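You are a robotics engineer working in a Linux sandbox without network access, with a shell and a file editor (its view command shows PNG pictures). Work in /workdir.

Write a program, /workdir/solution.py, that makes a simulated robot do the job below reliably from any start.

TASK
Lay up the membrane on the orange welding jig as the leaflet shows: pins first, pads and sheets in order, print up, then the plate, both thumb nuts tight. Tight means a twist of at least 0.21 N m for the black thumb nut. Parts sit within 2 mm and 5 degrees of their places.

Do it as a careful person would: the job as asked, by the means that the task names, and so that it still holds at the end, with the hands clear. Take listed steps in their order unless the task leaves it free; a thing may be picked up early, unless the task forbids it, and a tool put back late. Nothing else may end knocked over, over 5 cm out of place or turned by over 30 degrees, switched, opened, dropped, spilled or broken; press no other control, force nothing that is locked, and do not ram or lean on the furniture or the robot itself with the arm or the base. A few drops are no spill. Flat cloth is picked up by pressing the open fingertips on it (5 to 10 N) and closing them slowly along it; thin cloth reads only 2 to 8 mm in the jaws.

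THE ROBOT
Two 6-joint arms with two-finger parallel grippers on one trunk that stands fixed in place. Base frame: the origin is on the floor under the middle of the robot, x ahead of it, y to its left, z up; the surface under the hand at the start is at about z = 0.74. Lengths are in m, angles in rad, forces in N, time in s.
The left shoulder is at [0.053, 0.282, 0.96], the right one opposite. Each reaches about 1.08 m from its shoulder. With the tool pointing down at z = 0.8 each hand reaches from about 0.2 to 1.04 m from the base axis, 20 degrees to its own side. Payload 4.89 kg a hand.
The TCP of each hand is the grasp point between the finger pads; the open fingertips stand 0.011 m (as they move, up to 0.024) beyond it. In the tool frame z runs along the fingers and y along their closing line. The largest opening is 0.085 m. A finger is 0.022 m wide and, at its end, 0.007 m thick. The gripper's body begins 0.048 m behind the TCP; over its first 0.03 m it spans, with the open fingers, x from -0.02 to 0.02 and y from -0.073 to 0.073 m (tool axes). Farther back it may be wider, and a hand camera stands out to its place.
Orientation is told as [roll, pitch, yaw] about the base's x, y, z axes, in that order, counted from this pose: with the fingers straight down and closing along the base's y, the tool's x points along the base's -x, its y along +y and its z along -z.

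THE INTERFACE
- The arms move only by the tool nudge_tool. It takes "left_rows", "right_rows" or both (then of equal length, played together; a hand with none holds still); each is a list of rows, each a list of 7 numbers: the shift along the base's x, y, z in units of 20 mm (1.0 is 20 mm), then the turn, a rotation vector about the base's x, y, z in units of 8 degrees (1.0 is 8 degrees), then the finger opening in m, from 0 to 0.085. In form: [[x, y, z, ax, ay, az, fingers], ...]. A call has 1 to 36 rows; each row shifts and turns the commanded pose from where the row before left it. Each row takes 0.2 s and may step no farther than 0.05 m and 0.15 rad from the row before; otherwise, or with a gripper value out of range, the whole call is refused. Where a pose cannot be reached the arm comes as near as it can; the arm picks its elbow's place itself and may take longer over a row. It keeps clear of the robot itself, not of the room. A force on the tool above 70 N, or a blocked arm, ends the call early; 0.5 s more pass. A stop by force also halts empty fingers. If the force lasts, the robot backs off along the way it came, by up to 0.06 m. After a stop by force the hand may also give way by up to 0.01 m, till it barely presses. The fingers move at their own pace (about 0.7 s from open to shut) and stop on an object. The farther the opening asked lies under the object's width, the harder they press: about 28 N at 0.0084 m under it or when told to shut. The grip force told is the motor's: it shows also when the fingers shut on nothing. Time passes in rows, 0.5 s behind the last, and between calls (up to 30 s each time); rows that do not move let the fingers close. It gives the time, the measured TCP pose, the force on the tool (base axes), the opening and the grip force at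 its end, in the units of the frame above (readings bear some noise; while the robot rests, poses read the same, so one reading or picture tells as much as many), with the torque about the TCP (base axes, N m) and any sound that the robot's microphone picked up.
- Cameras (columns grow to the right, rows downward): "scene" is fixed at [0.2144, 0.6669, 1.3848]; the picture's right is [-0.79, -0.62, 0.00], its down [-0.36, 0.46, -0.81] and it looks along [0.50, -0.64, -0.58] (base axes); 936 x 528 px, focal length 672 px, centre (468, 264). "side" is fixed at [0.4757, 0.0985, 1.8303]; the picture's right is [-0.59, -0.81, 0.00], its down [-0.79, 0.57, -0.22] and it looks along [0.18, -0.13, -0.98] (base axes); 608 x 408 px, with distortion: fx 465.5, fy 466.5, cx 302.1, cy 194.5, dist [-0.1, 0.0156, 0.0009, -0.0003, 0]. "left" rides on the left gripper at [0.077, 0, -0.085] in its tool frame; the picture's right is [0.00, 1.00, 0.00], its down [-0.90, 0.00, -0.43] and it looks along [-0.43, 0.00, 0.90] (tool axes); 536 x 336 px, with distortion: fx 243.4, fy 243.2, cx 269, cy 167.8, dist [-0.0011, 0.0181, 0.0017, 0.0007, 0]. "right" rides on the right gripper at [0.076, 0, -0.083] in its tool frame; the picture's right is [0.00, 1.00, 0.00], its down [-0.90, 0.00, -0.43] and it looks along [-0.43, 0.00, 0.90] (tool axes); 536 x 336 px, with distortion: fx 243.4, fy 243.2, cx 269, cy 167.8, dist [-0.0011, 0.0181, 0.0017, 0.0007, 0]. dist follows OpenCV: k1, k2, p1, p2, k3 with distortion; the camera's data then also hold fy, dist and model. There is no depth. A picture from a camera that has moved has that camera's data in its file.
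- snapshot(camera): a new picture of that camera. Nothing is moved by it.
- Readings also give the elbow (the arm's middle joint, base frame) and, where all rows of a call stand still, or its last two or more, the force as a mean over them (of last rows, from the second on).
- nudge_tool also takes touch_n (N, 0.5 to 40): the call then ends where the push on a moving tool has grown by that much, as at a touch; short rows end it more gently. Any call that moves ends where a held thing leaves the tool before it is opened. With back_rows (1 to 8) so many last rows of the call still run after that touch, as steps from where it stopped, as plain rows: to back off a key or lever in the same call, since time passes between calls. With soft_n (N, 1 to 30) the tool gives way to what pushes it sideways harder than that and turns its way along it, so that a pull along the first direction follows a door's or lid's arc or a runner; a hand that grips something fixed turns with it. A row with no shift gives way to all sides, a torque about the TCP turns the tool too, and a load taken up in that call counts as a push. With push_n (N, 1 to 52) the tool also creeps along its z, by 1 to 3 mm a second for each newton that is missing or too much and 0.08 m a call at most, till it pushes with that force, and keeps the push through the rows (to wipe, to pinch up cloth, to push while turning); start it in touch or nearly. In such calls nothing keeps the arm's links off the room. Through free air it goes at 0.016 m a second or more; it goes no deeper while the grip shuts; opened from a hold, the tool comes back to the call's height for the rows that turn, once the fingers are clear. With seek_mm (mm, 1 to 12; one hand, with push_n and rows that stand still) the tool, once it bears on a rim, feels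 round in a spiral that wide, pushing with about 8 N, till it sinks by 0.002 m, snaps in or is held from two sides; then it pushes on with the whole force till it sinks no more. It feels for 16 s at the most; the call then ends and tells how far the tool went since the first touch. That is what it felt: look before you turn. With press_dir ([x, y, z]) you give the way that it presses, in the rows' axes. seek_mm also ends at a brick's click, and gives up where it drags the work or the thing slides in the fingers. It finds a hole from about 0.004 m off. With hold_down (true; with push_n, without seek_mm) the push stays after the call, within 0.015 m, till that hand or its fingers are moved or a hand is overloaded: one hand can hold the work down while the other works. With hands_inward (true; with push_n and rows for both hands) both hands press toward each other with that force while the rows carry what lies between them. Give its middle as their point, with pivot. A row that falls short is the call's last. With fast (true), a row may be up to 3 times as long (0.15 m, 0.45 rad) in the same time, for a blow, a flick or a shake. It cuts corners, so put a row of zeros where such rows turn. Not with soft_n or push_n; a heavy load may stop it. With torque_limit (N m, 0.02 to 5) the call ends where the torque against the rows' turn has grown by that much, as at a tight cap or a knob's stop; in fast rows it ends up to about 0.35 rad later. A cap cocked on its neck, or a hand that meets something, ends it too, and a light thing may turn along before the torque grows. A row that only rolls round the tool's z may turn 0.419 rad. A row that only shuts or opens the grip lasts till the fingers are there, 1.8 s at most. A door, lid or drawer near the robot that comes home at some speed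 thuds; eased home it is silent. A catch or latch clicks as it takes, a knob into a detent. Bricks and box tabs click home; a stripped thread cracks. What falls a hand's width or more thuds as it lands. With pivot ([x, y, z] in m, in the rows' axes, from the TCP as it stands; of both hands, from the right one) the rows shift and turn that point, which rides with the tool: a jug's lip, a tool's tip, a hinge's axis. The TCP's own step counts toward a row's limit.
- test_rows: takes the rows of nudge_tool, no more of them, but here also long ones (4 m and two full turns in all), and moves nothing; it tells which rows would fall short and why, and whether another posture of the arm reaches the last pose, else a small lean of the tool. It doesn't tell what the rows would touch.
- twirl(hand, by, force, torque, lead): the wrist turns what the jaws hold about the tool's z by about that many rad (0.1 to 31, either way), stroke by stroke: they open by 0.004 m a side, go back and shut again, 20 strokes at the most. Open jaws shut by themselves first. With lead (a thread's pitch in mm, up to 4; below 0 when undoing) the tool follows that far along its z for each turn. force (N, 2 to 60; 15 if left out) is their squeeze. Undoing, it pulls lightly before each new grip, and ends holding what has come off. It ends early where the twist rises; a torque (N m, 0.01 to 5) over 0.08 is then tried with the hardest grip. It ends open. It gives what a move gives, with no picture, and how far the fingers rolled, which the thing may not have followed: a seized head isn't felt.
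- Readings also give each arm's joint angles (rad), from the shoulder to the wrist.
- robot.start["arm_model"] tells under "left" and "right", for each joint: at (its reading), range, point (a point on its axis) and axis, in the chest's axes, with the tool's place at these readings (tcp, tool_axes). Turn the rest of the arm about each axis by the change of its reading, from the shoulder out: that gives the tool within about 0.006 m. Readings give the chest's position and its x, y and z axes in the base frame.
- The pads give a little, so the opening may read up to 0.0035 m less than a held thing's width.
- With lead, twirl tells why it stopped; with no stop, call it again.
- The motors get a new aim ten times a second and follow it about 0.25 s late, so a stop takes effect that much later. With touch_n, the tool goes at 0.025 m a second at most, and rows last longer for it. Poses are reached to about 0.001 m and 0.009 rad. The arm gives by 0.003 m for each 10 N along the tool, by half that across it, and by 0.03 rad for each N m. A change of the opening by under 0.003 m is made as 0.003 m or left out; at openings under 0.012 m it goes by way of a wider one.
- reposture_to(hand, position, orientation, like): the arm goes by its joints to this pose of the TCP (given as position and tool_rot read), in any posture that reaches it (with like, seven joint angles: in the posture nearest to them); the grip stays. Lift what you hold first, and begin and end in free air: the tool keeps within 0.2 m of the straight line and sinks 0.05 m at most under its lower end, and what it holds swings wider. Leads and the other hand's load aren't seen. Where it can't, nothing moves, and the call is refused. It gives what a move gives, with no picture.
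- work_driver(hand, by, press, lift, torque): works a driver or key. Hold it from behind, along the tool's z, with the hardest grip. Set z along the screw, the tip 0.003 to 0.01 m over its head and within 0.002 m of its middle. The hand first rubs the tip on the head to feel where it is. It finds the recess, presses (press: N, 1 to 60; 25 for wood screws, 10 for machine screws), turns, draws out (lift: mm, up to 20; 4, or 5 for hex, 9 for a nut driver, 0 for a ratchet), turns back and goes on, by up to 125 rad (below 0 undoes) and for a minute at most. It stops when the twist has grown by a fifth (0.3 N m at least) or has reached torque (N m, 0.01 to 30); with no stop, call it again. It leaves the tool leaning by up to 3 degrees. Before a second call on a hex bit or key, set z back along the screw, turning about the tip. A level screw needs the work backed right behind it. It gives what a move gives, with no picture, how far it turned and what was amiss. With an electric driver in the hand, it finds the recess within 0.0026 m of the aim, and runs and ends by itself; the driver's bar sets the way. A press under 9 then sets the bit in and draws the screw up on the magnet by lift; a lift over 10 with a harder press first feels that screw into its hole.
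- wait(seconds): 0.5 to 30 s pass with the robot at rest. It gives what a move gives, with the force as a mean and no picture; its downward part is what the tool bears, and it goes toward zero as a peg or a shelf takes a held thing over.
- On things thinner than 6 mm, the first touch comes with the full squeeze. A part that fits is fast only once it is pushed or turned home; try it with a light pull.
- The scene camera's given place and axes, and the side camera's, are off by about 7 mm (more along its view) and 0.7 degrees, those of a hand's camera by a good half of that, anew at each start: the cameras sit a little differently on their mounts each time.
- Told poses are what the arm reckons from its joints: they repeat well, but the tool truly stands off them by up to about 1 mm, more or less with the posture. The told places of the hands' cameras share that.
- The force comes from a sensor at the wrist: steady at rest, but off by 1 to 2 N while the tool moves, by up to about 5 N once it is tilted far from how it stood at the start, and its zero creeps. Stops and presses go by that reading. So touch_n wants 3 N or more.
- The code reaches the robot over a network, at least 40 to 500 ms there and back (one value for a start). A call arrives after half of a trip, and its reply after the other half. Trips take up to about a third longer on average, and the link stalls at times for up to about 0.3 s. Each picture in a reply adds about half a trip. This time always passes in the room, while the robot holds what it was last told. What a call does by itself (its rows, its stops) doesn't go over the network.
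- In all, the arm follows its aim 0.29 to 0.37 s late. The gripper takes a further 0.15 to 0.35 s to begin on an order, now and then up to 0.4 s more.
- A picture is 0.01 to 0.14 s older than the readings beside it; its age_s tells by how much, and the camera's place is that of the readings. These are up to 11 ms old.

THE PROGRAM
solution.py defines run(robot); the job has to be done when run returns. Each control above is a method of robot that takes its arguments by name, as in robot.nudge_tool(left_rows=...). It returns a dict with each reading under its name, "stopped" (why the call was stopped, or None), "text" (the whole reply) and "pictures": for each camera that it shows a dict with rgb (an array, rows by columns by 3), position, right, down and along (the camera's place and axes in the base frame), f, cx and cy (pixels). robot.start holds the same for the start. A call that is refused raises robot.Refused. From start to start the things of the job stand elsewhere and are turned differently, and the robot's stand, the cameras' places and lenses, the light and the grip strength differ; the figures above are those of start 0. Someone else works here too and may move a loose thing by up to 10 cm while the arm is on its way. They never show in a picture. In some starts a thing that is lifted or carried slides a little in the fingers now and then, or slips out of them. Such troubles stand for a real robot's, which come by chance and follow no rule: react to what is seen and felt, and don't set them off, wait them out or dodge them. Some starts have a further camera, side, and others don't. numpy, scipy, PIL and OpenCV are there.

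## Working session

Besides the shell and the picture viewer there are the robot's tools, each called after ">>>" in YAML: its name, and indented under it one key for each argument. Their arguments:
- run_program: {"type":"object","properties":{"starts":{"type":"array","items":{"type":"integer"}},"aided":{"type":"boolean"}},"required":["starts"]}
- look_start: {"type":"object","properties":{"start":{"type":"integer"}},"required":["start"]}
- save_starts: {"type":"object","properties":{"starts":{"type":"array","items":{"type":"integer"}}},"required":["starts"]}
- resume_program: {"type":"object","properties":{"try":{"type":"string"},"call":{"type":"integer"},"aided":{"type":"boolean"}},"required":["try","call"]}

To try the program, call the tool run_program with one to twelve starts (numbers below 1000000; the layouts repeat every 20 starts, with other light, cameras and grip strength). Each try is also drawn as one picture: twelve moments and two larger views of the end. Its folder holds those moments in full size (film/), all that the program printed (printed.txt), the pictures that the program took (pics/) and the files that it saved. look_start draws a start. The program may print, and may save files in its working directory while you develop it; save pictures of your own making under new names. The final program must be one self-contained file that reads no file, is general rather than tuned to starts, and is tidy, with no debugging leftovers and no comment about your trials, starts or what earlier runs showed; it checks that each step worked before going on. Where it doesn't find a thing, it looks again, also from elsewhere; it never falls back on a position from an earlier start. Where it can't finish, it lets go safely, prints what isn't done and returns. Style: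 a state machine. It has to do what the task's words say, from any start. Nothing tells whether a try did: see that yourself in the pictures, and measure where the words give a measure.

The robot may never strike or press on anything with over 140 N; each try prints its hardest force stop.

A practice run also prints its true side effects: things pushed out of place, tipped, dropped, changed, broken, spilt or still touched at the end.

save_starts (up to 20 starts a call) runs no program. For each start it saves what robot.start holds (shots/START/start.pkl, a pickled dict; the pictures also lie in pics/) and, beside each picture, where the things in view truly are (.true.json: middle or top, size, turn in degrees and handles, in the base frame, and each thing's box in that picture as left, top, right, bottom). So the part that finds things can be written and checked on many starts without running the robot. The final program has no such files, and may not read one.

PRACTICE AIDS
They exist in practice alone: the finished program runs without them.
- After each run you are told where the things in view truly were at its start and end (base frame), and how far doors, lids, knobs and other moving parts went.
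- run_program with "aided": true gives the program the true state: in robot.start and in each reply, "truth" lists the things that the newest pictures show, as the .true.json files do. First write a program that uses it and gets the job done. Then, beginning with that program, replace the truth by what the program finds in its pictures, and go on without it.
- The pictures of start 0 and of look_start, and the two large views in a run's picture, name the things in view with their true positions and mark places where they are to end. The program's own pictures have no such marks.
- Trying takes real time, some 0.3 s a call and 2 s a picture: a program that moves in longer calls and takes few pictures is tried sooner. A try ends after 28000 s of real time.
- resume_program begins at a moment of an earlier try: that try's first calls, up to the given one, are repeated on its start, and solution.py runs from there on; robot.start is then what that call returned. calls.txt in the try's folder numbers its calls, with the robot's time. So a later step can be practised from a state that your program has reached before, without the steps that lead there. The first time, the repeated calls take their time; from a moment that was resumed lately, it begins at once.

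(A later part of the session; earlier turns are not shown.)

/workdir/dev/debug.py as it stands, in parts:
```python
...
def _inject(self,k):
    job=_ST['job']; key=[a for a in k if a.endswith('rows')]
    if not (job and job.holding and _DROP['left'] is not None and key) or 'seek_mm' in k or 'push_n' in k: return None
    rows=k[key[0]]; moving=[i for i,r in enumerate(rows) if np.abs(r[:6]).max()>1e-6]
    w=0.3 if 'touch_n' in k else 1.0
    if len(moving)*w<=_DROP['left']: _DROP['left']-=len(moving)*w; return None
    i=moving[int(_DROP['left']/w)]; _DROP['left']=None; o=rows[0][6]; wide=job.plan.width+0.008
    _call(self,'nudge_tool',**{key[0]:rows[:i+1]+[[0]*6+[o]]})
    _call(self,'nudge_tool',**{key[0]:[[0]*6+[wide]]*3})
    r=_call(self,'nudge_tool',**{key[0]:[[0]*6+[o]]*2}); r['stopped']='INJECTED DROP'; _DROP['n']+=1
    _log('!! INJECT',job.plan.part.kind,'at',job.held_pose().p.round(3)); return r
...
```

```bash
cd /workdir && W=420 tmp/lg 021_start143 "passed its limit" 3 3; W=420 tmp/lg 021_start154 "passed its limit" 3 2; echo; for s in 142 153 157; do W=260 tmp/lg 021_start$s "TROUBLE find_edge" 3 0; done; echo; W=260 tmp/lg 021_start141 "TROUBLE pick" 3 0 1;  W=260 tmp/lg 021_start141 "TROUBLE pick" 3 0 2; grep "confirm False" runs/021_start141/log.txt | cut -c1-220
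```

```text
   488 l n=13 {} p=[0.4605,0.4534,0.9802] rot=[-0.004,0.005,0.002] F=[-0.1,-0.6,1.1] T=[0.09,-0.01,-0.01] w=0.0 24.3 
   492 r n=14 {} p=[0.6853,-0.0165,0.7976] rot=[0.005,-0.002,-0.084] F=[-0.5,-0.1,0.2] T=[0.01,-0.05,0.0] w=0.0 25.4 
   495 r n=16 {'touch_n': 4.0} p=[0.6851,-0.0167,0.7732] rot=[0.005,-0.004,-0.084] F=[-0.5,-0.1,0.7] T=[0.0,-0.06,-0.03] w=0.0 25.0 stopped in row 12 (right hand): the force on the tool changed by as much as was asked; the commanded pose now lies on the row's line,as far along as the tool got
   496 r n=4 {'push_n': 8} p=[0.6852,-0.0166,0.7729] rot=[0.005,-0.004,-0.084] F=[0.0,-0.5,0.3] T=[0.06,0.04,-0.01] w=0.0 25.2 stops so far: 1,the hardest at 70 N | stopped in row 1 (right hand): the force on the tool passed its limit at 70 N (the readings are from after the stop); 
   504 r n=36 {'push_n': 8} p=[0.6721,-0.1917,0.7648] rot=[0.003,0.002,-0.084] F=[-1.5,2.0,9.0] T=[0.09,0.02,0.0] w=0.0 23.1 stops so far: 1,the hardest at 70 N
   510 r n=25 {'push_n': 8} p=[0.6627,-0.3121,0.7647] rot=[0.002,0.002,-0.084] F=[-0.4,1.9,6.4] T=[-0.01,0.05,-0.02] w=0.0 22.8 stops so far: 1,the hardest at 70 N
   511 r n=3 {} p=[0.6617,-0.3118,0.8315] rot=[0.0,0.0,-0.084] F=[-0.6,-0.3,0.0] T=[0.05,-0.06,-0.04] w=0.0 25.9 stops so far: 1,the hardest at 70 N
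   480 r n=3 {} p=[0.3248,-0.2328,0.8348] rot=[0.004,0.004,1.567] F=[-0.5,-0.2,-0.5] T=[0.02,-0.07,0.0] w=0.0 16.1 
   feel find_edge green -5.9
   482 r n=4 {} p=[0.3273,-0.2326,0.7951] rot=[0.0,-0.002,1.576] F=[-0.5,0.0,0.5] T=[0.02,-0.07,0.02] w=0.0 15.6 
   488 r n=18 {'touch_n': 4.0} p=[0.3279,-0.2323,0.7584] rot=[0.0,-0.002,1.576] F=[-0.6,0.0,-0.4] T=[0.0,-0.09,0.02] w=0.0 15.8 stops so far: 1,the hardest at 70 N | stopped in row 18 (right hand): the force on the tool passed its limit at 70 N (the readings are from after the stop); 
   489 r n=3 {} p=[0.328,-0.2322,0.8351] rot=[-0.002,-0.002,1.576] F=[-0.3,0.0,-0.5] T=[0.0,-0.04,0.0] w=0.0 15.5 stops so far: 1,the hardest at 70 N
   feel find_edge green -5.8

   401 r n=3 {} p=[0.2555,-0.2329,0.8347] rot=[-0.002,0.0,1.569] F=[0.0,1.0,-0.4] T=[-0.15,0.0,-0.01] w=0.0 30.7 
   feel find_edge green 12.1
   402 r n=3 {} p=[0.2209,-0.2332,0.8273] rot=[0.005,-0.005,1.578] F=[-0.5,0.4,0.2] T=[-0.05,-0.07,0.0] w=0.0 30.8 right hand out of reach,approached as far as the arm can: row 2 (row 2: the arm would meet the robot's body; short by 0.032 m and 0.0 rad)
!! TROUBLE find_edge the right arm was unable to reach its aim
   530 l n=3 {} p=[0.351,0.3167,0.8348] rot=[0.002,0.0,1.571] F=[0.6,-0.6,-0.4] T=[0.1,0.08,0.02] w=0.0 31.4 
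   feel find_edge white -0.0
   531 l n=4 {} p=[0.2764,0.3168,0.8348] rot=[-0.002,0.0,1.571] F=[-0.5,0.0,-0.6] T=[0.0,-0.07,0.02] w=0.0 31.1 left hand out of reach,approached as far as the arm can: row 2 (row 2: the arm would meet the robot's body; short by 0.008 m and 0.0 rad)
!! TROUBLE find_edge the left arm was unable to reach its aim
   400 r n=3 {} p=[0.2557,-0.2328,0.8348] rot=[-0.002,0.0,1.569] F=[0.4,0.1,0.3] T=[0.0,0.07,-0.03] w=0.0 22.2 
   feel find_edge green 11.4
   401 r n=4 {} p=[0.2207,-0.2328,0.8263] rot=[-0.002,0.0,1.569] F=[0.7,0.4,-0.2] T=[-0.05,0.1,-0.01] w=0.0 22.6 right hand out of reach,approached as far as the arm can: row 3 (row 3: the arm would meet the robot's body; short by 0.031 m and 0.0 rad)
!! TROUBLE find_edge the right arm was unable to reach its aim

== 904 step 4 pick
   913 r n=30 {} p=[0.193,0.1236,0.8363] rot=[0.007,0.009,-2.682] F=[0.5,-0.1,0.7] T=[0.02,0.07,0.0] w=0.064 0.1 
   914 r n=3 {} p=[0.1929,0.1237,0.7802] rot=[0.007,0.009,-2.684] F=[0.4,-0.1,0.8] T=[0.01,0.05,0.02] w=0.064 0.0 right hand out of reach,approached as far as the arm can: row 2 (row 2: the arm would meet the robot's body; short by 0.011 m and 0.0 rad)
!! TROUBLE pick the right arm was unable to reach its aim
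== 935 step 4 pick
   943 l n=29 {} p=[0.1918,0.1245,0.836] rot=[-0.002,0.798,0.459] F=[-1.2,-1.3,0.2] T=[0.14,-0.23,-0.08] w=0.058 0.1 
   944 l n=3 {} p=[0.1917,0.1237,0.8127] rot=[-0.002,0.798,0.459] F=[-1.1,-1.0,0.5] T=[0.12,-0.24,-0.02] w=0.058 0.0 left hand out of reach,approached as far as the arm can: row 1 (row 1: the arm would meet the robot's body; short by 0.01 m and 0.0 rad)
!! TROUBLE pick the left arm was unable to reach its aim
   confirm False 4 green [0.3539 0.1169 0.7412] tilt 1 yaw -64 -> green [0.3563 0.1199 0.7418] tilt 0 yaw -66 score 0.17 truth [0.365, 0.102, 0.74] yaw -156.0 tilt 0 err [-8.7 17.9  1.8]
   confirm False 1 green [0.2668 0.1727 0.7424] tilt 1 yaw -66 -> green [0.2669 0.1708 0.7425] tilt 1 yaw -66 score 0.00 truth [0.283, 0.168, 0.74] yaw -154.0 tilt 0 err [-16.1   2.8   2.5]
   confirm False 1 green [0.282  0.1689 0.7394] tilt 1 yaw -64 -> green [0.3009 0.1796 0.7311] tilt 2 yaw 116 score -0.50 truth [0.283, 0.168, 0.74] yaw -154.0 tilt 0 err [17.9 11.6 -8.9]
```

```bash
cd /workdir && n=$(grep -n "INJECT plate" runs/021_start151/log.txt | cut -d: -f1); tail -n +$n runs/021_start151/log.txt | grep -E "INJECT|TROUBLE|EXC|slid to|plan |  parts \[|inhand|feel|touch_n" | sed 's/cpu.*//; s/missing \[\]//; s/nudge_tool//; s/stopped in row.*//' | cut -c1-230 | head -40; for s in 153 155 157 154; do echo "### $s"; grep -E "INJECT|slid to|NO GRIP" runs/021_start$s/log.txt | sed 's/cpu.*//; s/truth.*//' | cut -c1-120 | uniq -w 30 | head -22; done
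```

```text
!! INJECT plate at [0.059 0.033 0.075]
   parts ['plate [ 0.6871 -0.0018  0.7518] tilt 19 yaw -0 truth [0.687, -0.002, 0.752] yaw -90.0 tilt 19 err [ 0.1  0.2 -0.2]']  
   plan plate [ 0.6871 -0.0018  0.7518] tilt 19 yaw -0 left c7.1 o0.059 g[-0. 37. 26.] ang[-94.  29.  14.] -> seat [ 0.621 -0.033  0.778] ang[-90.  29.   0.] truth [0.687, -0.002, 0.752] yaw -90.0 tilt 19 err [ 0.1  0.2 -0.2] 
   plan plate [ 0.6882 -0.0025  0.7528] tilt 19 yaw -0 left c6.2 o0.059 g[-0. 37. 26.] ang[-94.  29.  14.] -> seat [ 0.621 -0.033  0.778] ang[-90.  29.   0.] truth [0.687, -0.002, 0.752] yaw -90.0 tilt 19 err [ 1.2 -0.5  0.8] 
   971 l  n=10 {'touch_n': 5.0} p=[0.6953, 0.0344, 0.7762] rot=[-0.305, 0.485, -1.723] F=[0.8, 0.9, 0.7] T=[-0.12, 0.11, 0.11] w=0.0592 0.0 
!! TROUBLE carry_layer the left arm was 
   parts ['plate [0.6934 0.0007 0.7557] tilt 0 yaw -0 truth [0.692, 0.001, 0.756] yaw -91.0 tilt 1 err [ 1.4 -0.3 -0.3]']  
   plan plate [0.6934 0.0007 0.7557] tilt 0 yaw -0 left c5.2 o0.059 g[-0.  0. 23.] ang[-90.   0.   4.] -> seat [ 0.621 -0.033  0.778] ang[-90.   0.   0.] truth [0.692, 0.001, 0.756] yaw -91.0 tilt 1 err [ 1.4 -0.3 -0.3] 
   plan plate [0.6933 0.0006 0.7564] tilt 0 yaw -1 left c5.1 o0.059 g[-0.  0. 23.] ang[-91.   0.   4.] -> seat [ 0.621 -0.033  0.778] ang[-90.   0.   0.] truth [0.692, 0.001, 0.756] yaw -91.0 tilt 1 err [ 1.3 -0.4  0.4] 
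   1014 l  n=10 {'touch_n': 5.0} p=[0.6947, 0.0006, 0.7773] rot=[-0.073, 0.0, -1.581] F=[1.0, 0.0, 0.1] T=[0.02, 0.11, 0.0] w=0.0592 0.1 
!! TROUBLE pick the plate is not in the jaws
   parts ['plate [0.6867 0.0007 0.7529] tilt 20 yaw 0 truth [0.686, 0.0, 0.752] yaw -90.0 tilt 20 err [0.7 0.7 0.9]']  
   plan plate [0.6867 0.0007 0.7529] tilt 20 yaw 0 right c7.9 o0.059 g[-0. 35. 26.] ang[-95.  38.  14.] -> seat [ 0.62  -0.032  0.777] ang[-90.  37.   0.] truth [0.686, 0.0, 0.752] yaw -90.0 tilt 20 err [0.7 0.7 0.9] 
   plan plate [0.6854 0.001  0.7517] tilt 20 yaw -0 right c10.6 o0.059 g[-0. 33. 25.] ang[-97.  46.  12.] -> seat [ 0.62  -0.032  0.777] ang[-90.  46.   0.] truth [0.686, 0.0, 0.752] yaw -90.0 tilt 20 err [-0.6  1.  -0.3] 
   1067 r  n=10 {'touch_n': 5.0} p=[0.692, 0.0338, 0.7731] rot=[-0.384, 0.763, -1.848] F=[1.4, -1.2, -1.3] T=[0.23, 0.1, 0.14] w=0.0592 0.1 
!! TROUBLE lay_layer the plate is not in the jaws
   parts ['plate [ 0.6286 -0.021   0.7938] tilt 6 yaw 14 truth [0.629, -0.021, 0.794] yaw -76.0 tilt 5 err [-0.4  0.  -0.2]']  
   plan plate [ 0.6286 -0.021   0.7938] tilt 6 yaw 14 left c1.1 o0.064 g[-0.  0. 23.] ang[-76.   5.   2.] -> seat [ 0.621 -0.033  0.778] ang[-90.   0.   0.] truth [0.629, -0.021, 0.794] yaw -76.0 tilt 5 err [-0.4  0.  -0.2] 
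   plan plate [ 0.6295 -0.0214  0.7943] tilt 5 yaw 14 left c1.1 o0.064 g[-0.  0. 23.] ang[-76.   5.   1.] -> seat [ 0.621 -0.033  0.778] ang[-90.   0.   0.] truth [0.629, -0.021, 0.794] yaw -76.0 tilt 5 err [ 0.5 -0.4  0.3] 
   1117 l  n=9 {'touch_n': 5.0} p=[0.6304, -0.0237, 0.8128] rot=[-0.001, 0.091, -1.323] F=[0.7, 0.2, -0.2] T=[0.0, 0.08, 0.01] w=0.0645 0.0 
   inhand share 0.78 n 87 d [1.2 1.  0. ] rot [ 0.34 -0.06  0.05] truth [0.621, -0.032, 0.846] yaw -90.0 tilt 1 err [ 1.1 -0.2  0.5]
   inhand share 0.81 n 90 d [-0.2 -0.2  0. ] rot [ 0.21 -0.1   0.01] truth [0.619, -0.032, 0.807] yaw -90.0 tilt 1 err [ 1.3 -0.4  0.4]
   1135 l  n=14 {'touch_n': 6.0} p=[0.6198, -0.0332, 0.8011] rot=[-0.002, -0.006, -1.574] F=[1.0, 0.0, -0.9] T=[-0.01, 0.18, 0.01] w=0.0499 25.9 
   inhand share 0.82 n 90 d [-0.1 -0.1  0.2] rot [ 0.17 -0.11  0.01] truth [0.62, -0.033, 0.782] yaw -90.0 tilt 1 err [0.7 0.3 0.2]
   1147 l  n=17 {'touch_n': 4.0} p=[0.6246, -0.0329, 0.8098] rot=[-0.004, -0.002, -1.574] F=[-0.8, 0.6, 1.8] T=[0.02, -0.01, -0.01] w=0.0 20.0 
   feel check_layer plate -0.5
### 153
!! INJECT pad at [0.065 0.003 0.075]
!! INJECT green at [-0.076  0.054  0.075]
!! INJECT white at [-0.07   0.065  0.075]
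   plan white [0.5887 0.1832 0.7482] tilt 16 yaw -7 NO GRIP 
   plan white [0.5887 0.1833 0.7481] tilt 16 yaw -7 NO GRIP 
   plan white [0.5889 0.1833 0.7484] tilt 16 yaw -7 NO GRIP 
   plan white [0.5889 0.1832 0.748 ] tilt 16 yaw -7 NO GRIP 
   plan white [0.5888 0.1833 0.7481] tilt 17 yaw -7 NO GRIP 
   plan white [0.5889 0.1834 0.7479] tilt 16 yaw -7 NO GRIP 
   plan white [0.5886 0.1832 0.7483] tilt 16 yaw -7 NO GRIP 
   plan white [0.5887 0.1832 0.7482] tilt 16 yaw -7 NO GRIP 
### 155
!! INJECT pad at [0.067 0.029 0.075]
!! INJECT green at [-0.073  0.058  0.075]
   plan green [0.6419 0.1244 0.7469] tilt 14 yaw 0 NO GRIP 
   slid to green [0.5169 0.2494 0.7469] tilt 14 yaw -90 edge 0.386
   plan green [0.6411 0.1245 0.747 ] tilt 12 yaw 0 NO GRIP 
   slid to green [0.5162 0.2496 0.747 ] tilt 12 yaw -90 edge 0.386
   plan green [0.641  0.1245 0.7469] tilt 13 yaw -0 NO GRIP 
   slid to green [0.5164 0.2499 0.7469] tilt 13 yaw -90 edge 0.386
   plan green [0.641  0.1244 0.7468] tilt 13 yaw -0 NO GRIP 
   slid to green [0.5162 0.2496 0.7468] tilt 13 yaw -90 edge 0.386
   plan green [0.6408 0.1246 0.7468] tilt 12 yaw -0 NO GRIP 
   slid to green [0.516  0.2498 0.7468] tilt 12 yaw -90 edge 0.386
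   plan green [0.6405 0.1245 0.7471] tilt 13 yaw 0 NO GRIP 
   slid to green [0.5154 0.2493 0.7471] tilt 13 yaw -90 edge 0.386
   plan green [0.6408 0.1244 0.7468] tilt 13 yaw 0 NO GRIP 
   slid to green [0.5156 0.2493 0.7468] tilt 13 yaw -90 edge 0.386
   plan green [0.6407 0.1245 0.7467] tilt 12 yaw 0 NO GRIP 
   slid to green [0.5156 0.2494 0.7467] tilt 12 yaw -90 edge 0.386
   plan green [0.6408 0.1244 0.7468] tilt 13 yaw -0 NO GRIP 
   slid to green [0.516  0.2497 0.7468] tilt 13 yaw -90 edge 0.386
   plan green [0.6405 0.1244 0.7467] tilt 13 yaw 0 NO GRIP 
   slid to green [0.5155 0.2494 0.7467] tilt 13 yaw -90 edge 0.386
### 157
!! INJECT pad at [ 0.058 -0.04   0.075]
!! INJECT green at [-0.042 -0.017  0.075]
   plan green [ 0.5389 -0.0502  0.7407] tilt 1 yaw 0 NO GRIP 
   plan green [ 0.5404 -0.0505  0.7394] tilt 1 yaw 1 NO GRIP 
   plan green [ 0.539  -0.0502  0.7409] tilt 0 yaw 0 NO GRIP 
   slid to green [0.4135 0.0743 0.7409] tilt 0 yaw -90 edge 0.277
   plan green [0.4186 0.0568 0.7411] tilt 0 yaw -88 NO GRIP 
   slid to green [ 0.3079 -0.0113  0.7411] tilt 0 yaw -88 edge 0.277
!! INJECT yellow at [-0.066  0.022  0.075]
   plan yellow [ 0.528  -0.0084  0.7416] tilt 0 yaw -4 NO GRIP 
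   slid to yellow [0.4115 0.1161 0.7416] tilt 0 yaw -90 edge 0.277
   plan yellow [0.413  0.0971 0.7413] tilt 1 yaw -91 NO GRIP 
   slid to yellow [0.308  0.098  0.7413] tilt 1 yaw -91 edge 0.277
!! INJECT pad at [-0.066  0.062  0.075]
   plan pad [0.555  0.0265 0.7507] tilt 17 yaw -2 NO GRIP 
   slid to pad [0.495  0.0286 0.7507] tilt 17 yaw -2 edge 0.277
   plan pad [0.5547 0.0265 0.7507] tilt 16 yaw -2 NO GRIP 
   slid to pad [0.4947 0.0288 0.7507] tilt 16 yaw -2 edge 0.277
   plan pad [0.5546 0.0265 0.751 ] tilt 15 yaw -2 NO GRIP 
   slid to pad [0.4946 0.0288 0.751 ] tilt 15 yaw -2 edge 0.277
   plan pad [0.5546 0.0266 0.751 ] tilt 15 yaw -2 NO GRIP 
   slid to pad [0.4946 0.0289 0.751 ] tilt 15 yaw -2 edge 0.277
### 154
!! INJECT pad at [ 0.075 -0.038  0.075]
!! INJECT green at [-0.056  0.062  0.075]
   plan green [0.5859 0.0287 0.7413] tilt 1 yaw 178 NO GRIP 
   slid to green [0.4656 0.154  0.7413] tilt 1 yaw 90 edge 0.334
   plan green [0.4692 0.1357 0.7411] tilt 0 yaw -93 NO GRIP 
   slid to green [0.3644 0.1413 0.7411] tilt 0 yaw -93 edge 0.334
!! INJECT white at [-0.067  0.013  0.075]
   plan white [ 0.5852 -0.0248  0.7408] tilt 0 yaw 1 NO GRIP 
   slid to white [ 0.4621 -0.1516  0.7408] tilt 0 yaw 91 edge 0.334
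   plan white [ 0.4623 -0.131   0.7407] tilt 1 yaw 95 NO GRIP 
   slid to white [0.3654 0.0087 0.7407] tilt 1 yaw 95 edge 0.334
!! INJECT blue at [-0.072 -0.054  0.075]
   plan blue [ 0.5833 -0.0894  0.7475] tilt 15 yaw 6 NO GRIP 
   slid to blue [ 0.4707 -0.2132  0.7475] tilt 15 yaw 90 edge 0.334
   plan blue [ 0.5135 -0.1232  0.7395] tilt 1 yaw 45 NO GRIP 
   slid to blue [ 0.4771 -0.2095  0.7395] tilt 1 yaw 89 edge 0.334
   plan blue [ 0.4777 -0.201   0.7405] tilt 1 yaw 91 NO GRIP 
   slid to blue [ 0.3668 -0.2688  0.7405] tilt 1 yaw 91 edge 0.334
   plan pad [ 0.7342 -0.0696  0.7512] tilt 14 yaw 6 NO GRIP 
   slid to pad [ 0.7392 -0.1143  0.7512] tilt 14 yaw 6 edge 0.334
   plan pad [ 0.7352 -0.0692  0.7514] tilt 15 yaw 7 NO GRIP 
   slid to pad [ 0.7404 -0.1139  0.7514] tilt 15 yaw 7 edge 0.334
```

```bash
cd /workdir; ls; ls dev dev/src; wc -l dev/src/*; cat dev/build.sh
```

```text
__pycache__
dev
pics
runs
shots
solution.py
start0
tmp
truth_all.txt
dev:
build.sh
collect1.py
data.py
debug.py
e1.py
e2.py
e3.py
e4.py
e5.py
e6.py
inj1.py
inj2.py
lib0.py
m1.py
m2.py
mont.py
skip.txt
src
src_v1
src_v2
src_v3
t_drag.py
vis0.py
x1.py
x2.py
x3.py
x4.py

dev/src:
a_head.py
b_view.py
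c_fit.py
d_find.py
e_bench.py
f_arm.py
g_plan.py
h_job.py
  247 dev/src/a_head.py
   78 dev/src/b_view.py
  134 dev/src/c_fit.py
  449 dev/src/d_find.py
  165 dev/src/e_bench.py
  146 dev/src/f_arm.py
  242 dev/src/g_plan.py
  473 dev/src/h_job.py
 1934 total
#!/bin/bash
# dev/build.sh [final | dev EXTRA.py ...]  -> solution.py
cd /workdir
cat dev/src/[a-h]_*.py > solution.py
if [ "$1" != final ]; then
cat dev/debug.py >> solution.py
shift; for f in "$@"; do cat $f >> solution.py; done
fi
python3 -m pyflakes solution.py 2>/dev/null || python3 -m py_compile solution.py
```

```bash
cd /workdir; cat dev/src/h_job.py
```

```text
# ---------------------------------------------------------------- the job

# Where a hand looks from, for the left hand: its place relative to the jig and its yaw or pitch.
CALIBRATION_LOOKS = (((0, 0, 0.135), 0.0), ((0, -0.07, 0.125), np.pi / 2), ((0, 0, 0.16), -0.8),
                     ((0, 0.07, 0.125), -np.pi / 2), ((0, 0.10, 0.095), -np.pi / 2))
SURVEY_LOOKS = (((-0.15, 0.09, 0.20), 0.0), ((0.0, 0.09, 0.20), 0.0), ((0.14, 0.09, 0.19), 0.0),
                ((0.22, 0.30, 0.20), -0.3), ((0.14, 0.30, 0.19), 0.0), ((0.0, 0.30, 0.20), 0.0),
                ((-0.15, 0.30, 0.20), 0.0))
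SURVEY_SHIFTS = ((0, 0, 0), (0.03, -0.07, -0.02), (-0.06, 0.05, -0.02))
SEARCH_LOOKS = ((0.07, 0.05), (-0.02, 0.05), (-0.11, 0.05), (-0.11, -0.05), (-0.02, -0.05), (0.07, -0.05))
GATE = 0.25                 # how far along the jig's axis a layer is still clear of the studs
THREAD_PITCH_MM, TIGHT_TORQUE = 1.25, 0.30
MOST_TRIES = 16             # in one step of the leaflet


class Job:
    """The state machine. Each state is a method that returns the next state, or None at the end."""

    def __init__(self, robot):
        self.link = Link(robot)
        self.arms = [Arm(self.link, 'left'), Arm(self.link, 'right')]
        self.bench = self.planner = self.plan = None
        self.step = 0           # how many steps of the leaflet are done
        self.tries = self.surveys = 0
        self.holding = False
        self.focus = None       # the place to look at if there is trouble
        self.lost = {}          # for each kind, where one last left the jaws
        self.failed = None      # the state that had trouble last

    def run(self):
        state = self.find_jig
        while state:
            try:
                state = state()
            except (Trouble, ValueError, cv2.error) as trouble:
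                print(f'{state.__name__}: {trouble}')
                self.tries += 1
                self.failed = state
                state = None if state == self.finish else self.finish if state == self.recover else self.recover
        if self.step < len(LEAFLET):
            print('Not done:', ', '.join(LEAFLET[self.step:]))

    # ------------------------------------------------------------ getting about

    def load(self, arm):
        """What the arm holds, as a Box in its tool's frame."""
        if self.holding and arm is self.plan.arm:
            return Box(self.plan.part.kind, self.plan.held.inverse())
        return None

    def aloft(self, arm, tool):
        return self.planner.aloft(tool, self.load(arm))

    def travel(self, arm, goal, opening=None):
        """Rise over the things on the bench, go round the leaflet if need be, and end at goal."""
        ends = [self.aloft(arm, pose) for pose in (arm.aim, goal)]
        tall = self.bench.of_kind('leaflet') + self.bench.of_kind('wall')
        load = self.load(arm)

        def room(pose):
            solids = [*hand_solids(pose, WIDE_OPEN), *([pose(load.corners())] if load else [])]
            return gaps(np.array(solids), pose.R, tall).min() if tall else 1.0

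        wanted = min(0.02, *(room(pose) - 0.002 for pose in ends))
        for back in (0.0, 0.08, 0.16, 0.24):
            way = [ends[0], *(pose.shifted((-back, 0, 0)) for pose in ends), ends[1]]
            if all(room(pose) > wanted for pose in arm.path(way, 0.02)):
                break
        else:
            raise Trouble('there is no way past the leaflet')
        if opening is not None and ends[0].p[2] > arm.aim.p[2] + 0.002:
            arm.go(ends[0])
        arm.go(*way, goal, opening=opening, step=0.025 if load else 0.045)

    def park(self, arm):
        goal = Pose((0.46, 0.47 * arm.side + self.bench.jig.p[1] / 2, self.bench.height + 0.24), tool_axes(0))
        if np.linalg.norm(arm.pose.p - goal.p) > 0.02:
            self.travel(arm, goal)

    def use(self, arm):
        """Make room for this arm."""
        for other in self.arms:
            if other is not arm:
                self.park(other)

    def arms_near(self, point):
        return sorted(self.arms, key=lambda arm: abs(arm.pose.p[1] - point[1]))

    def looks(self, arm, poses, at=None):
        """Views from as many of these poses as the arm gets to; it leans about a point to reach far ones."""
        self.use(arm)
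        views = []
        for pose in poses:
            pose = self.aloft(arm, arm.leaning_out(pose, pose.p if at is None else at))
            if self.planner.cost(arm, pose, (WIDE_OPEN,), self.bench.boxes()) < np.inf:
                self.travel(arm, pose, WIDE_OPEN)
                views.append(arm.look())
        return views

    def take_in(self, views, area):
        """Bring the bench up to date; the longer a step takes, the fainter a find may be."""
        self.bench.update(views, area, LEAFLET[self.step], np.interp(self.tries, (2, 8), (SURE_SCORE, FAIR_SCORE)))

    def feel(self, arm, point, force=4.0, reach=0.004):
        """How much higher than a point the end of a shut finger meets something."""
        axes = tool_axes(np.copysign(np.pi / 2, split_axes(arm.aim.R)[0]))
        touch = Pose(point + fingertip(0.0) * UP + 0.004 * axes[:, 1], axes)
        self.travel(arm, touch.shifted((reach + 0.025) * UP), 0.0)
        higher = arm.lower(touch.p[2] - reach, force) - reach
        arm.go(self.aloft(arm, arm.aim))
        return higher

    # ------------------------------------------------------------ states: getting to know the bench

    def find_jig(self):
        views = []
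        for x, y, z, pitch in ((0.56, 0.22, 0.28, 0.0), (0.60, 0.18, 0.34, -0.3), (0.50, 0.30, 0.34, -0.15)):
            for arm in self.arms:
                arm.go(Pose((x, y * arm.side, BENCH + z), tool_axes(0, (0, pitch))), opening=WIDE_OPEN)
                views.append(arm.look())
            jig = find_jig(views, ((0.65, 0), (0.4, 0.5)), BENCH)
            if jig:
                self.bench = Bench(jig)
                self.planner = Planner(self.bench)
                return self.calibrate
        raise Trouble('the jig is not in sight')

    def calibrate(self):
        """Each arm feels the height of the jig's bed, and fits the jig and its camera's mounting."""
        rough = self.bench.jig
        for arm in self.arms:
            arm.mounting = np.zeros(6)
            views = self.looks(arm, [Pose(rough.p + np.multiply(place, (1, arm.side, 1)), tool_axes(yaw * arm.side))
                                     for place, yaw in CALIBRATION_LOOKS])
            higher = self.feel(arm, rough(BED_SIZE[2] * UP), reach=0.015)
            fit = fit_jig(views, rough.shifted(higher * UP))
            if abs(higher) > 0.013 or fit.share < 0.7:
                raise Trouble(f'the {arm.name} arm cannot make out the jig')
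            arm.jig, arm.mounting = fit.pose, fit.mounting
        left, right = (arm.jig for arm in self.arms)
        self.bench = Bench(Pose((left.p + right.p) / 2, left.R))
        self.planner = Planner(self.bench)
        return self.survey

    def survey(self):
        """Both hands look over the whole bench, each time from other places."""
        origin = self.bench.jig.p
        shift = SURVEY_SHIFTS[self.surveys % len(SURVEY_SHIFTS)]
        self.surveys += 1
        views = []
        for arm in self.arms_near(origin):
            views += self.looks(arm, [Pose(origin + np.add(place, shift) * (1, arm.side, 1), tool_axes(0, (0, pitch)))
                                      for place, pitch in SURVEY_LOOKS])
        self.take_in(views, self.bench.whole)
        return self.choose

    def search(self):
        """Look round the place of the last trouble."""
        kind, (x, y, _) = LEAFLET[self.step], self.focus
        spin = Pose.flat(x, y, self.bench.height + 0.15, 0.25 * (self.tries % 3 - 1))
        poses = [spin * Pose((*place, 0), FINGERS_DOWN) for place in SEARCH_LOOKS]
        views = self.looks(self.arms_near(self.focus)[0], poses)
        self.take_in(views, ((x, y), (0.25 if kind in LAYERS else 0.14,) * 2))
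        return self.survey if self.bench.missing(kind) else self.choose

    # ------------------------------------------------------------ states: taking a part

    def choose(self):
        """Take a part that the next step calls for: one that has strayed, else the handiest."""
        if self.step == len(LEAFLET) or self.tries > MOST_TRIES:
            return self.finish
        self.tries += 1
        kind = LEAFLET[self.step]
        parts = sorted(self.bench.of_kind(kind), key=self.bench.undisturbed)
        self.focus = parts[0].middle if parts else self.lost.get(kind)
        seat = self.bench.seat_under(parts[0]) if parts and kind != 'nut' else None
        check = self.check_pin if kind == 'pin' else self.check_layer
        if seat is not None and self.failed != check:
            arm = self.arms_near(self.focus)[0]
            self.use(arm)
            self.plan = Plan(parts[0], arm=arm, goal=arm.jig * Pose(seat))
            return check
        plans = [self.planner.plan(part, self.arms) for part in parts]
        self.plan = min(plans, key=lambda plan: plan.cost + 100 * self.bench.undisturbed(plan.part), default=None)
        if plans and self.plan.cost < np.inf:
            return self.inspect
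        if plans and kind in LAYERS:
            return self.slide if self.bench.edge > 0 else self.find_edge
        raise Trouble(f'no {kind} can be gripped' if parts else f'no {kind} is in sight')

    def find_edge(self):
        """Feel where the bench ends in front."""
        arm = self.arms_near(self.focus)[0]
        self.use(arm)
        jig = self.bench.jig
        off, on = NEAREST_X, jig.p[0] - 0.15
        while on - off > 0.005:
            x = (on + off) / 2
            met = self.feel(arm, np.array([x, jig.p[1] + 0.2 * arm.side, self.bench.height]), reach=0.006) > -0.003
            off, on = (off, x) if met else (x, on)
        self.bench.edge = on
        return self.slide

    def slide(self):
        """Press the fingertips on a layer that cannot be gripped, and draw it to a better place."""
        part = self.plan.part
        arm, tools, end = self.planner.slide(part, self.arms_near(part.middle))
        self.use(arm)
        self.travel(arm, tools[0].shifted(0.025 * UP), 0.0)
        arm.lower(tools[0].p[2] - 0.006, 4.0)
        arm.move(rest=4, push_n=8)
        arm.move(*(tool.shifted(arm.aim.p - tools[0].p) for tool in tools), push_n=8)
        arm.go(self.aloft(arm, arm.aim))
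        part.pose, self.focus = end, end.p
        return self.search

    def inspect(self):
        """Look at the part from close by, and plan the grip anew on what is seen."""
        arm, part = self.plan.arm, self.plan.part
        self.focus = part.middle
        poses = [self.plan.tool.nudged((x, y, -0.075, 0, 0, 0)) for x, y in ((-0.05, 0.03), (-0.01, -0.04), (0, 0))]
        if not self.bench.confirm(self.looks(arm, poses, part.middle), part):
            raise Trouble(f'the {part.kind} is not where it seemed to be')
        self.plan = self.planner.plan(part, [arm])
        return self.pick if self.plan.cost < np.inf else self.choose

    def pick(self):
        plan = self.plan
        arm, part, way, tool = plan.arm, plan.part, plan.way, plan.tool
        rise = (part.hull() @ way).max() + 0.006 - (hand_solids(tool, plan.width) @ way).min()
        above = tool.shifted(rise * way)
        self.travel(arm, self.aloft(arm, above), plan.opening)
        arm.go(above)
        arm.settle(above)
        if arm.advance(-rise * way, 5.0) > 0.0015:
            raise Trouble(f'the fingers met something on their way to the {part.kind}')
        if plan.pressing:
            arm.move(rest=5, push_n=3)
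            arm.move(opening=plan.width - plan.hold.squeeze, rest=6, push_n=3)
        arm.jaws(plan.width - plan.hold.squeeze)
        self.holding, plan.held = True, plan.grip
        self.check_hold()
        seat = self.bench.seat_under(part) if part.kind == 'nut' else None
        if seat is not None:
            plan.goal = arm.jig * Pose(seat)
            return self.tighten
        if plan.rest is not None:
            return self.set_down
        return {'pin': self.insert_pin, 'nut': self.start_nut}.get(part.kind, self.carry_layer)

    def grips_part(self):
        return abs(self.plan.arm.width - self.plan.width) < 0.002

    def check_hold(self):
        if not self.grips_part():
            raise Trouble(f'the {self.plan.part.kind} is not in the jaws')

    def carry(self, tool):
        """Lift the part gently, and bring it over a pose of the tool."""
        arm = self.plan.arm
        arm.go(self.aloft(arm, arm.aim), step=0.012)
        self.check_hold()
        self.travel(arm, self.aloft(arm, tool))

    def look_at_grip(self):
        """See how the part sits in the jaws; they hide a pin."""
        self.check_hold()
        plan = self.plan
        kind = plan.part.kind
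        if kind != 'pin':
            view = plan.arm.look(0.075)
            if kind == 'nut':
                fit = fit_nut([view], view.tool * plan.held.inverse(), (0.0005, 0.002, 0.0003, 0, 0, 0))
            else:
                fit = fit_held_layer(view, kind, plan.held)
            if fit.share > 0.45:
                plan.held = fit.pose.inverse() * view.tool

    def held_pose(self):
        """The pose of the part in the jaws, in the jig's frame."""
        arm = self.plan.arm
        return arm.jig.inverse() * arm.pose * self.plan.held.inverse()

    def let_go(self, pose):
        """Open the jaws and rise; the part is then reckoned to be at this pose."""
        plan = self.plan
        self.holding, plan.part.pose, self.focus = False, pose, pose.p
        plan.arm.jaws(plan.width + plan.hold.room[-1])
        plan.arm.go(self.aloft(plan.arm, plan.arm.aim), step=0.015)

    def set_down(self):
        """Put the part where it can be gripped anew."""
        plan = self.plan
        tool = plan.goal * plan.grip
        self.carry(tool)
        plan.arm.go(tool.shifted(0.015 * UP))
        plan.arm.lower(tool.p[2] - 0.002, 3.5)
        self.check_hold()
        self.let_go(plan.goal)
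        return self.choose

    # ------------------------------------------------------------ states: fitting a part

    def tool_for(self, pose):
        """The tool's pose that puts the part in the jaws at a pose in the jig's frame."""
        plan = self.plan
        tool = plan.arm.jig * pose * plan.held
        if self.planner.cost(plan.arm, tool, (plan.width,), self.bench.boxes(plan.part)) == np.inf:
            raise Trouble(f'the {plan.part.kind} sits too crookedly in the jaws')
        return tool

    def align(self, height):
        """Hold the part over its place with its underside at this height, going by what the camera sees."""
        plan = self.plan
        goal = plan.arm.jig.inverse() * plan.goal
        goal.p[2] = height
        for _ in range(4):
            self.look_at_grip()
            miss = goal.inverse() * self.held_pose()
            if np.hypot(*miss.p[:2]) + abs(miss.yaw) * plan.part.size[1] / 2 < 0.0008 and miss.near(Pose(), 0.002, 0.025):
                return
            tool = self.tool_for(goal)
            plan.arm.go(tool)
            plan.arm.settle(tool)

    def sink(self, height, touch, slack):
        """Lower a pin or nut to a height on the jig, feeling round for the hole if it stops short by more than a slack."""
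        arm = self.plan.arm
        arm.lower(arm.pose.p[2] + height - self.held_pose().p[2], touch)
        self.check_hold()
        if self.held_pose().p[2] > height + slack:
            arm.move(rest=3, push_n=10, seek_mm=4)
        if self.held_pose().p[2] > height + slack:
            raise Trouble(f'the {self.plan.part.kind} does not go home')

    def insert_pin(self):
        plan = self.plan
        self.carry(plan.goal * plan.grip)
        self.align(BED_SIZE[2] + 0.004)
        self.sink(PIN_SEAT - 0.002, 6.0, 0.006)
        self.let_go(plan.goal)
        return self.check_pin

    def check_pin(self):
        if abs(self.feel(self.plan.arm, self.plan.goal(SIZES['pin'][2] * UP))) > 0.002:
            raise Trouble('the pin is not felt in its bushing')
        return self.next_step

    def carry_layer(self):
        """From a rack, a layer is kept low over the bars and then over the jig's axis, so that it cannot fall far."""
        plan = self.plan
        arm, start = plan.arm, self.held_pose()
        if plan.part.kind == 'plate' or abs(start.p[1]) < GATE - 0.02 or not start.near(Pose(start.p), 1, 0.2):
            self.carry(plan.goal * plan.grip)
            return self.lay_layer
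        x, y, z = start.p + 0.03 * UP
        gate = np.copysign(GATE, y)
        way = (Pose((x, y, z), start.R), Pose((x, gate, z)), Pose((0, gate, z)))
        arm.go(*(arm.jig * pose * plan.held for pose in way), step=0.02)
        self.look_at_grip()
        arm.go(*(self.tool_for(Pose((0, y, STUD_SIZE[2] + 0.026))) for y in (gate, 0)), step=0.025)
        return self.lay_layer

    def lay_layer(self):
        """Lower the layer over the studs until the fingertips are just above the stack, and let it settle."""
        plan = self.plan
        arm = plan.arm
        for _ in range(4):
            self.align(STUD_SIZE[2] + 0.005)
            above = arm.aim
            tips = hand_solids(arm.pose, plan.width)[..., 2].min()
            lowest = min(tips - 0.0015, arm.jig(self.held_pose().p)[2] + 0.001)
            arm.lower(arm.pose.p[2] + plan.goal.p[2] - lowest, 6.0)
            self.look_at_grip()
            if self.held_pose()([(*stud, 0) for stud in STUDS])[:, 2].max() < STUD_SIZE[2] - 0.006:
                self.let_go(plan.goal)
                return self.check_layer
            arm.go(above.shifted(0.01 * UP), step=0.012)
        raise Trouble(f'the {plan.part.kind} does not go over the studs')

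    def check_layer(self):
        """See that the layer is uppermost, and feel that it lies flat; press it down where it does not."""
        arm, part, goal = self.plan.arm, self.plan.part, self.plan.goal
        top = goal.shifted(part.size[2] * UP)
        if part.kind != 'pad':
            over = Pose(goal.p + 0.09 * UP, tool_axes(np.copysign(np.pi / 2, split_axes(arm.aim.R)[0])))
            views = self.looks(arm, [over.nudged((0.035, 0, 0, 0, 0, 0))], goal.p)
            if not any(shows_on_top(view, part.kind, LEAFLET[self.step - 1], top) for view in views):
                raise Trouble(f'the {part.kind} is not seen on the stack')
        for y in (0, -0.055, 0.055, 0, 0.055, -0.055, 0):
            higher = self.feel(arm, top((0, y, 0)), 8.0 if y else 4.0)
            if abs(higher) < 0.0013 and not y:
                return self.next_step
            if not -0.002 < higher < 0.012:
                break
        raise Trouble(f'the {part.kind} does not lie flat on the stack')

    def start_nut(self):
        self.carry(self.plan.goal * self.plan.grip)
        self.align(STUD_SIZE[2] + 0.004)
        self.sink(STUD_SIZE[2] - 0.009, 4.0, 0.007)
        return self.tighten

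    def tighten(self):
        plan = self.plan
        self.holding, plan.part.pose, self.focus = False, plan.goal, plan.goal.p
        for _ in range(4):
            self.tries += 1
            reply = plan.arm.call('twirl', hand=plan.arm.name, by=31, lead=THREAD_PITCH_MM, torque=TIGHT_TORQUE)
            if 'rose to the torque' in reply['text']:
                self.let_go(plan.goal)
                return self.check_nut
        raise Trouble('the nut does not get tight')

    def check_nut(self):
        if abs(self.feel(self.plan.arm, self.plan.goal((0, 0, SIZES['nut'][2])))) > 0.002:
            raise Trouble('the nut is not felt down on the plate')
        return self.next_step

    def next_step(self):
        self.plan.part.pose, self.plan.part.placed = self.plan.goal, True
        print(f'Step {self.step + 1} is done: {self.plan.part.kind}')
        self.step += 1
        self.tries, self.failed, self.planner.failures = 0, None, set()
        return self.choose

    # ------------------------------------------------------------ states: trouble and the end

    def recover(self):
        """Free the hand, and find out anew where things are."""
        plan = self.plan
        if plan and plan.start:
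            self.planner.failures.add(plan)
        if self.holding:
            plan.arm.jaws(plan.arm.opening)
            if self.grips_part():
                return self.release if self.failed == self.set_down else self.put_back
            self.bench.forget(plan.part)
            self.let_go(plan.arm.pose * plan.held.inverse())
            self.lost[plan.part.kind] = self.focus
        if self.tries > MOST_TRIES:
            return self.finish
        if not all(arm.jig for arm in self.arms):
            return self.calibrate if self.bench else self.find_jig
        return self.survey if self.focus is None or self.failed == self.search else self.search

    def put_back(self):
        """A layer goes back to where it was, and a pin or nut to a free spot."""
        plan = self.plan
        aside = self.planner.with_goal(replace(plan, rest=0.0)) if plan.part.kind in PROFILES else None
        plan.goal = aside.goal if aside and aside.cost < np.inf else plan.start
        return self.set_down

    def release(self):
        """Put the part down on whatever is under it."""
        plan = self.plan
        arm = plan.arm
        arm.lower(arm.pose.p[2] + self.bench.height - arm.pose(self.load(arm).corners())[:, 2].min(), 3.5)
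        self.bench.forget(plan.part)
        self.let_go(arm.pose * plan.held.inverse())
        return self.recover

    def finish(self):
        if self.bench:
            for arm in self.arms:
                self.park(arm)
        return None


def run(robot):
    Job(robot).run()
```

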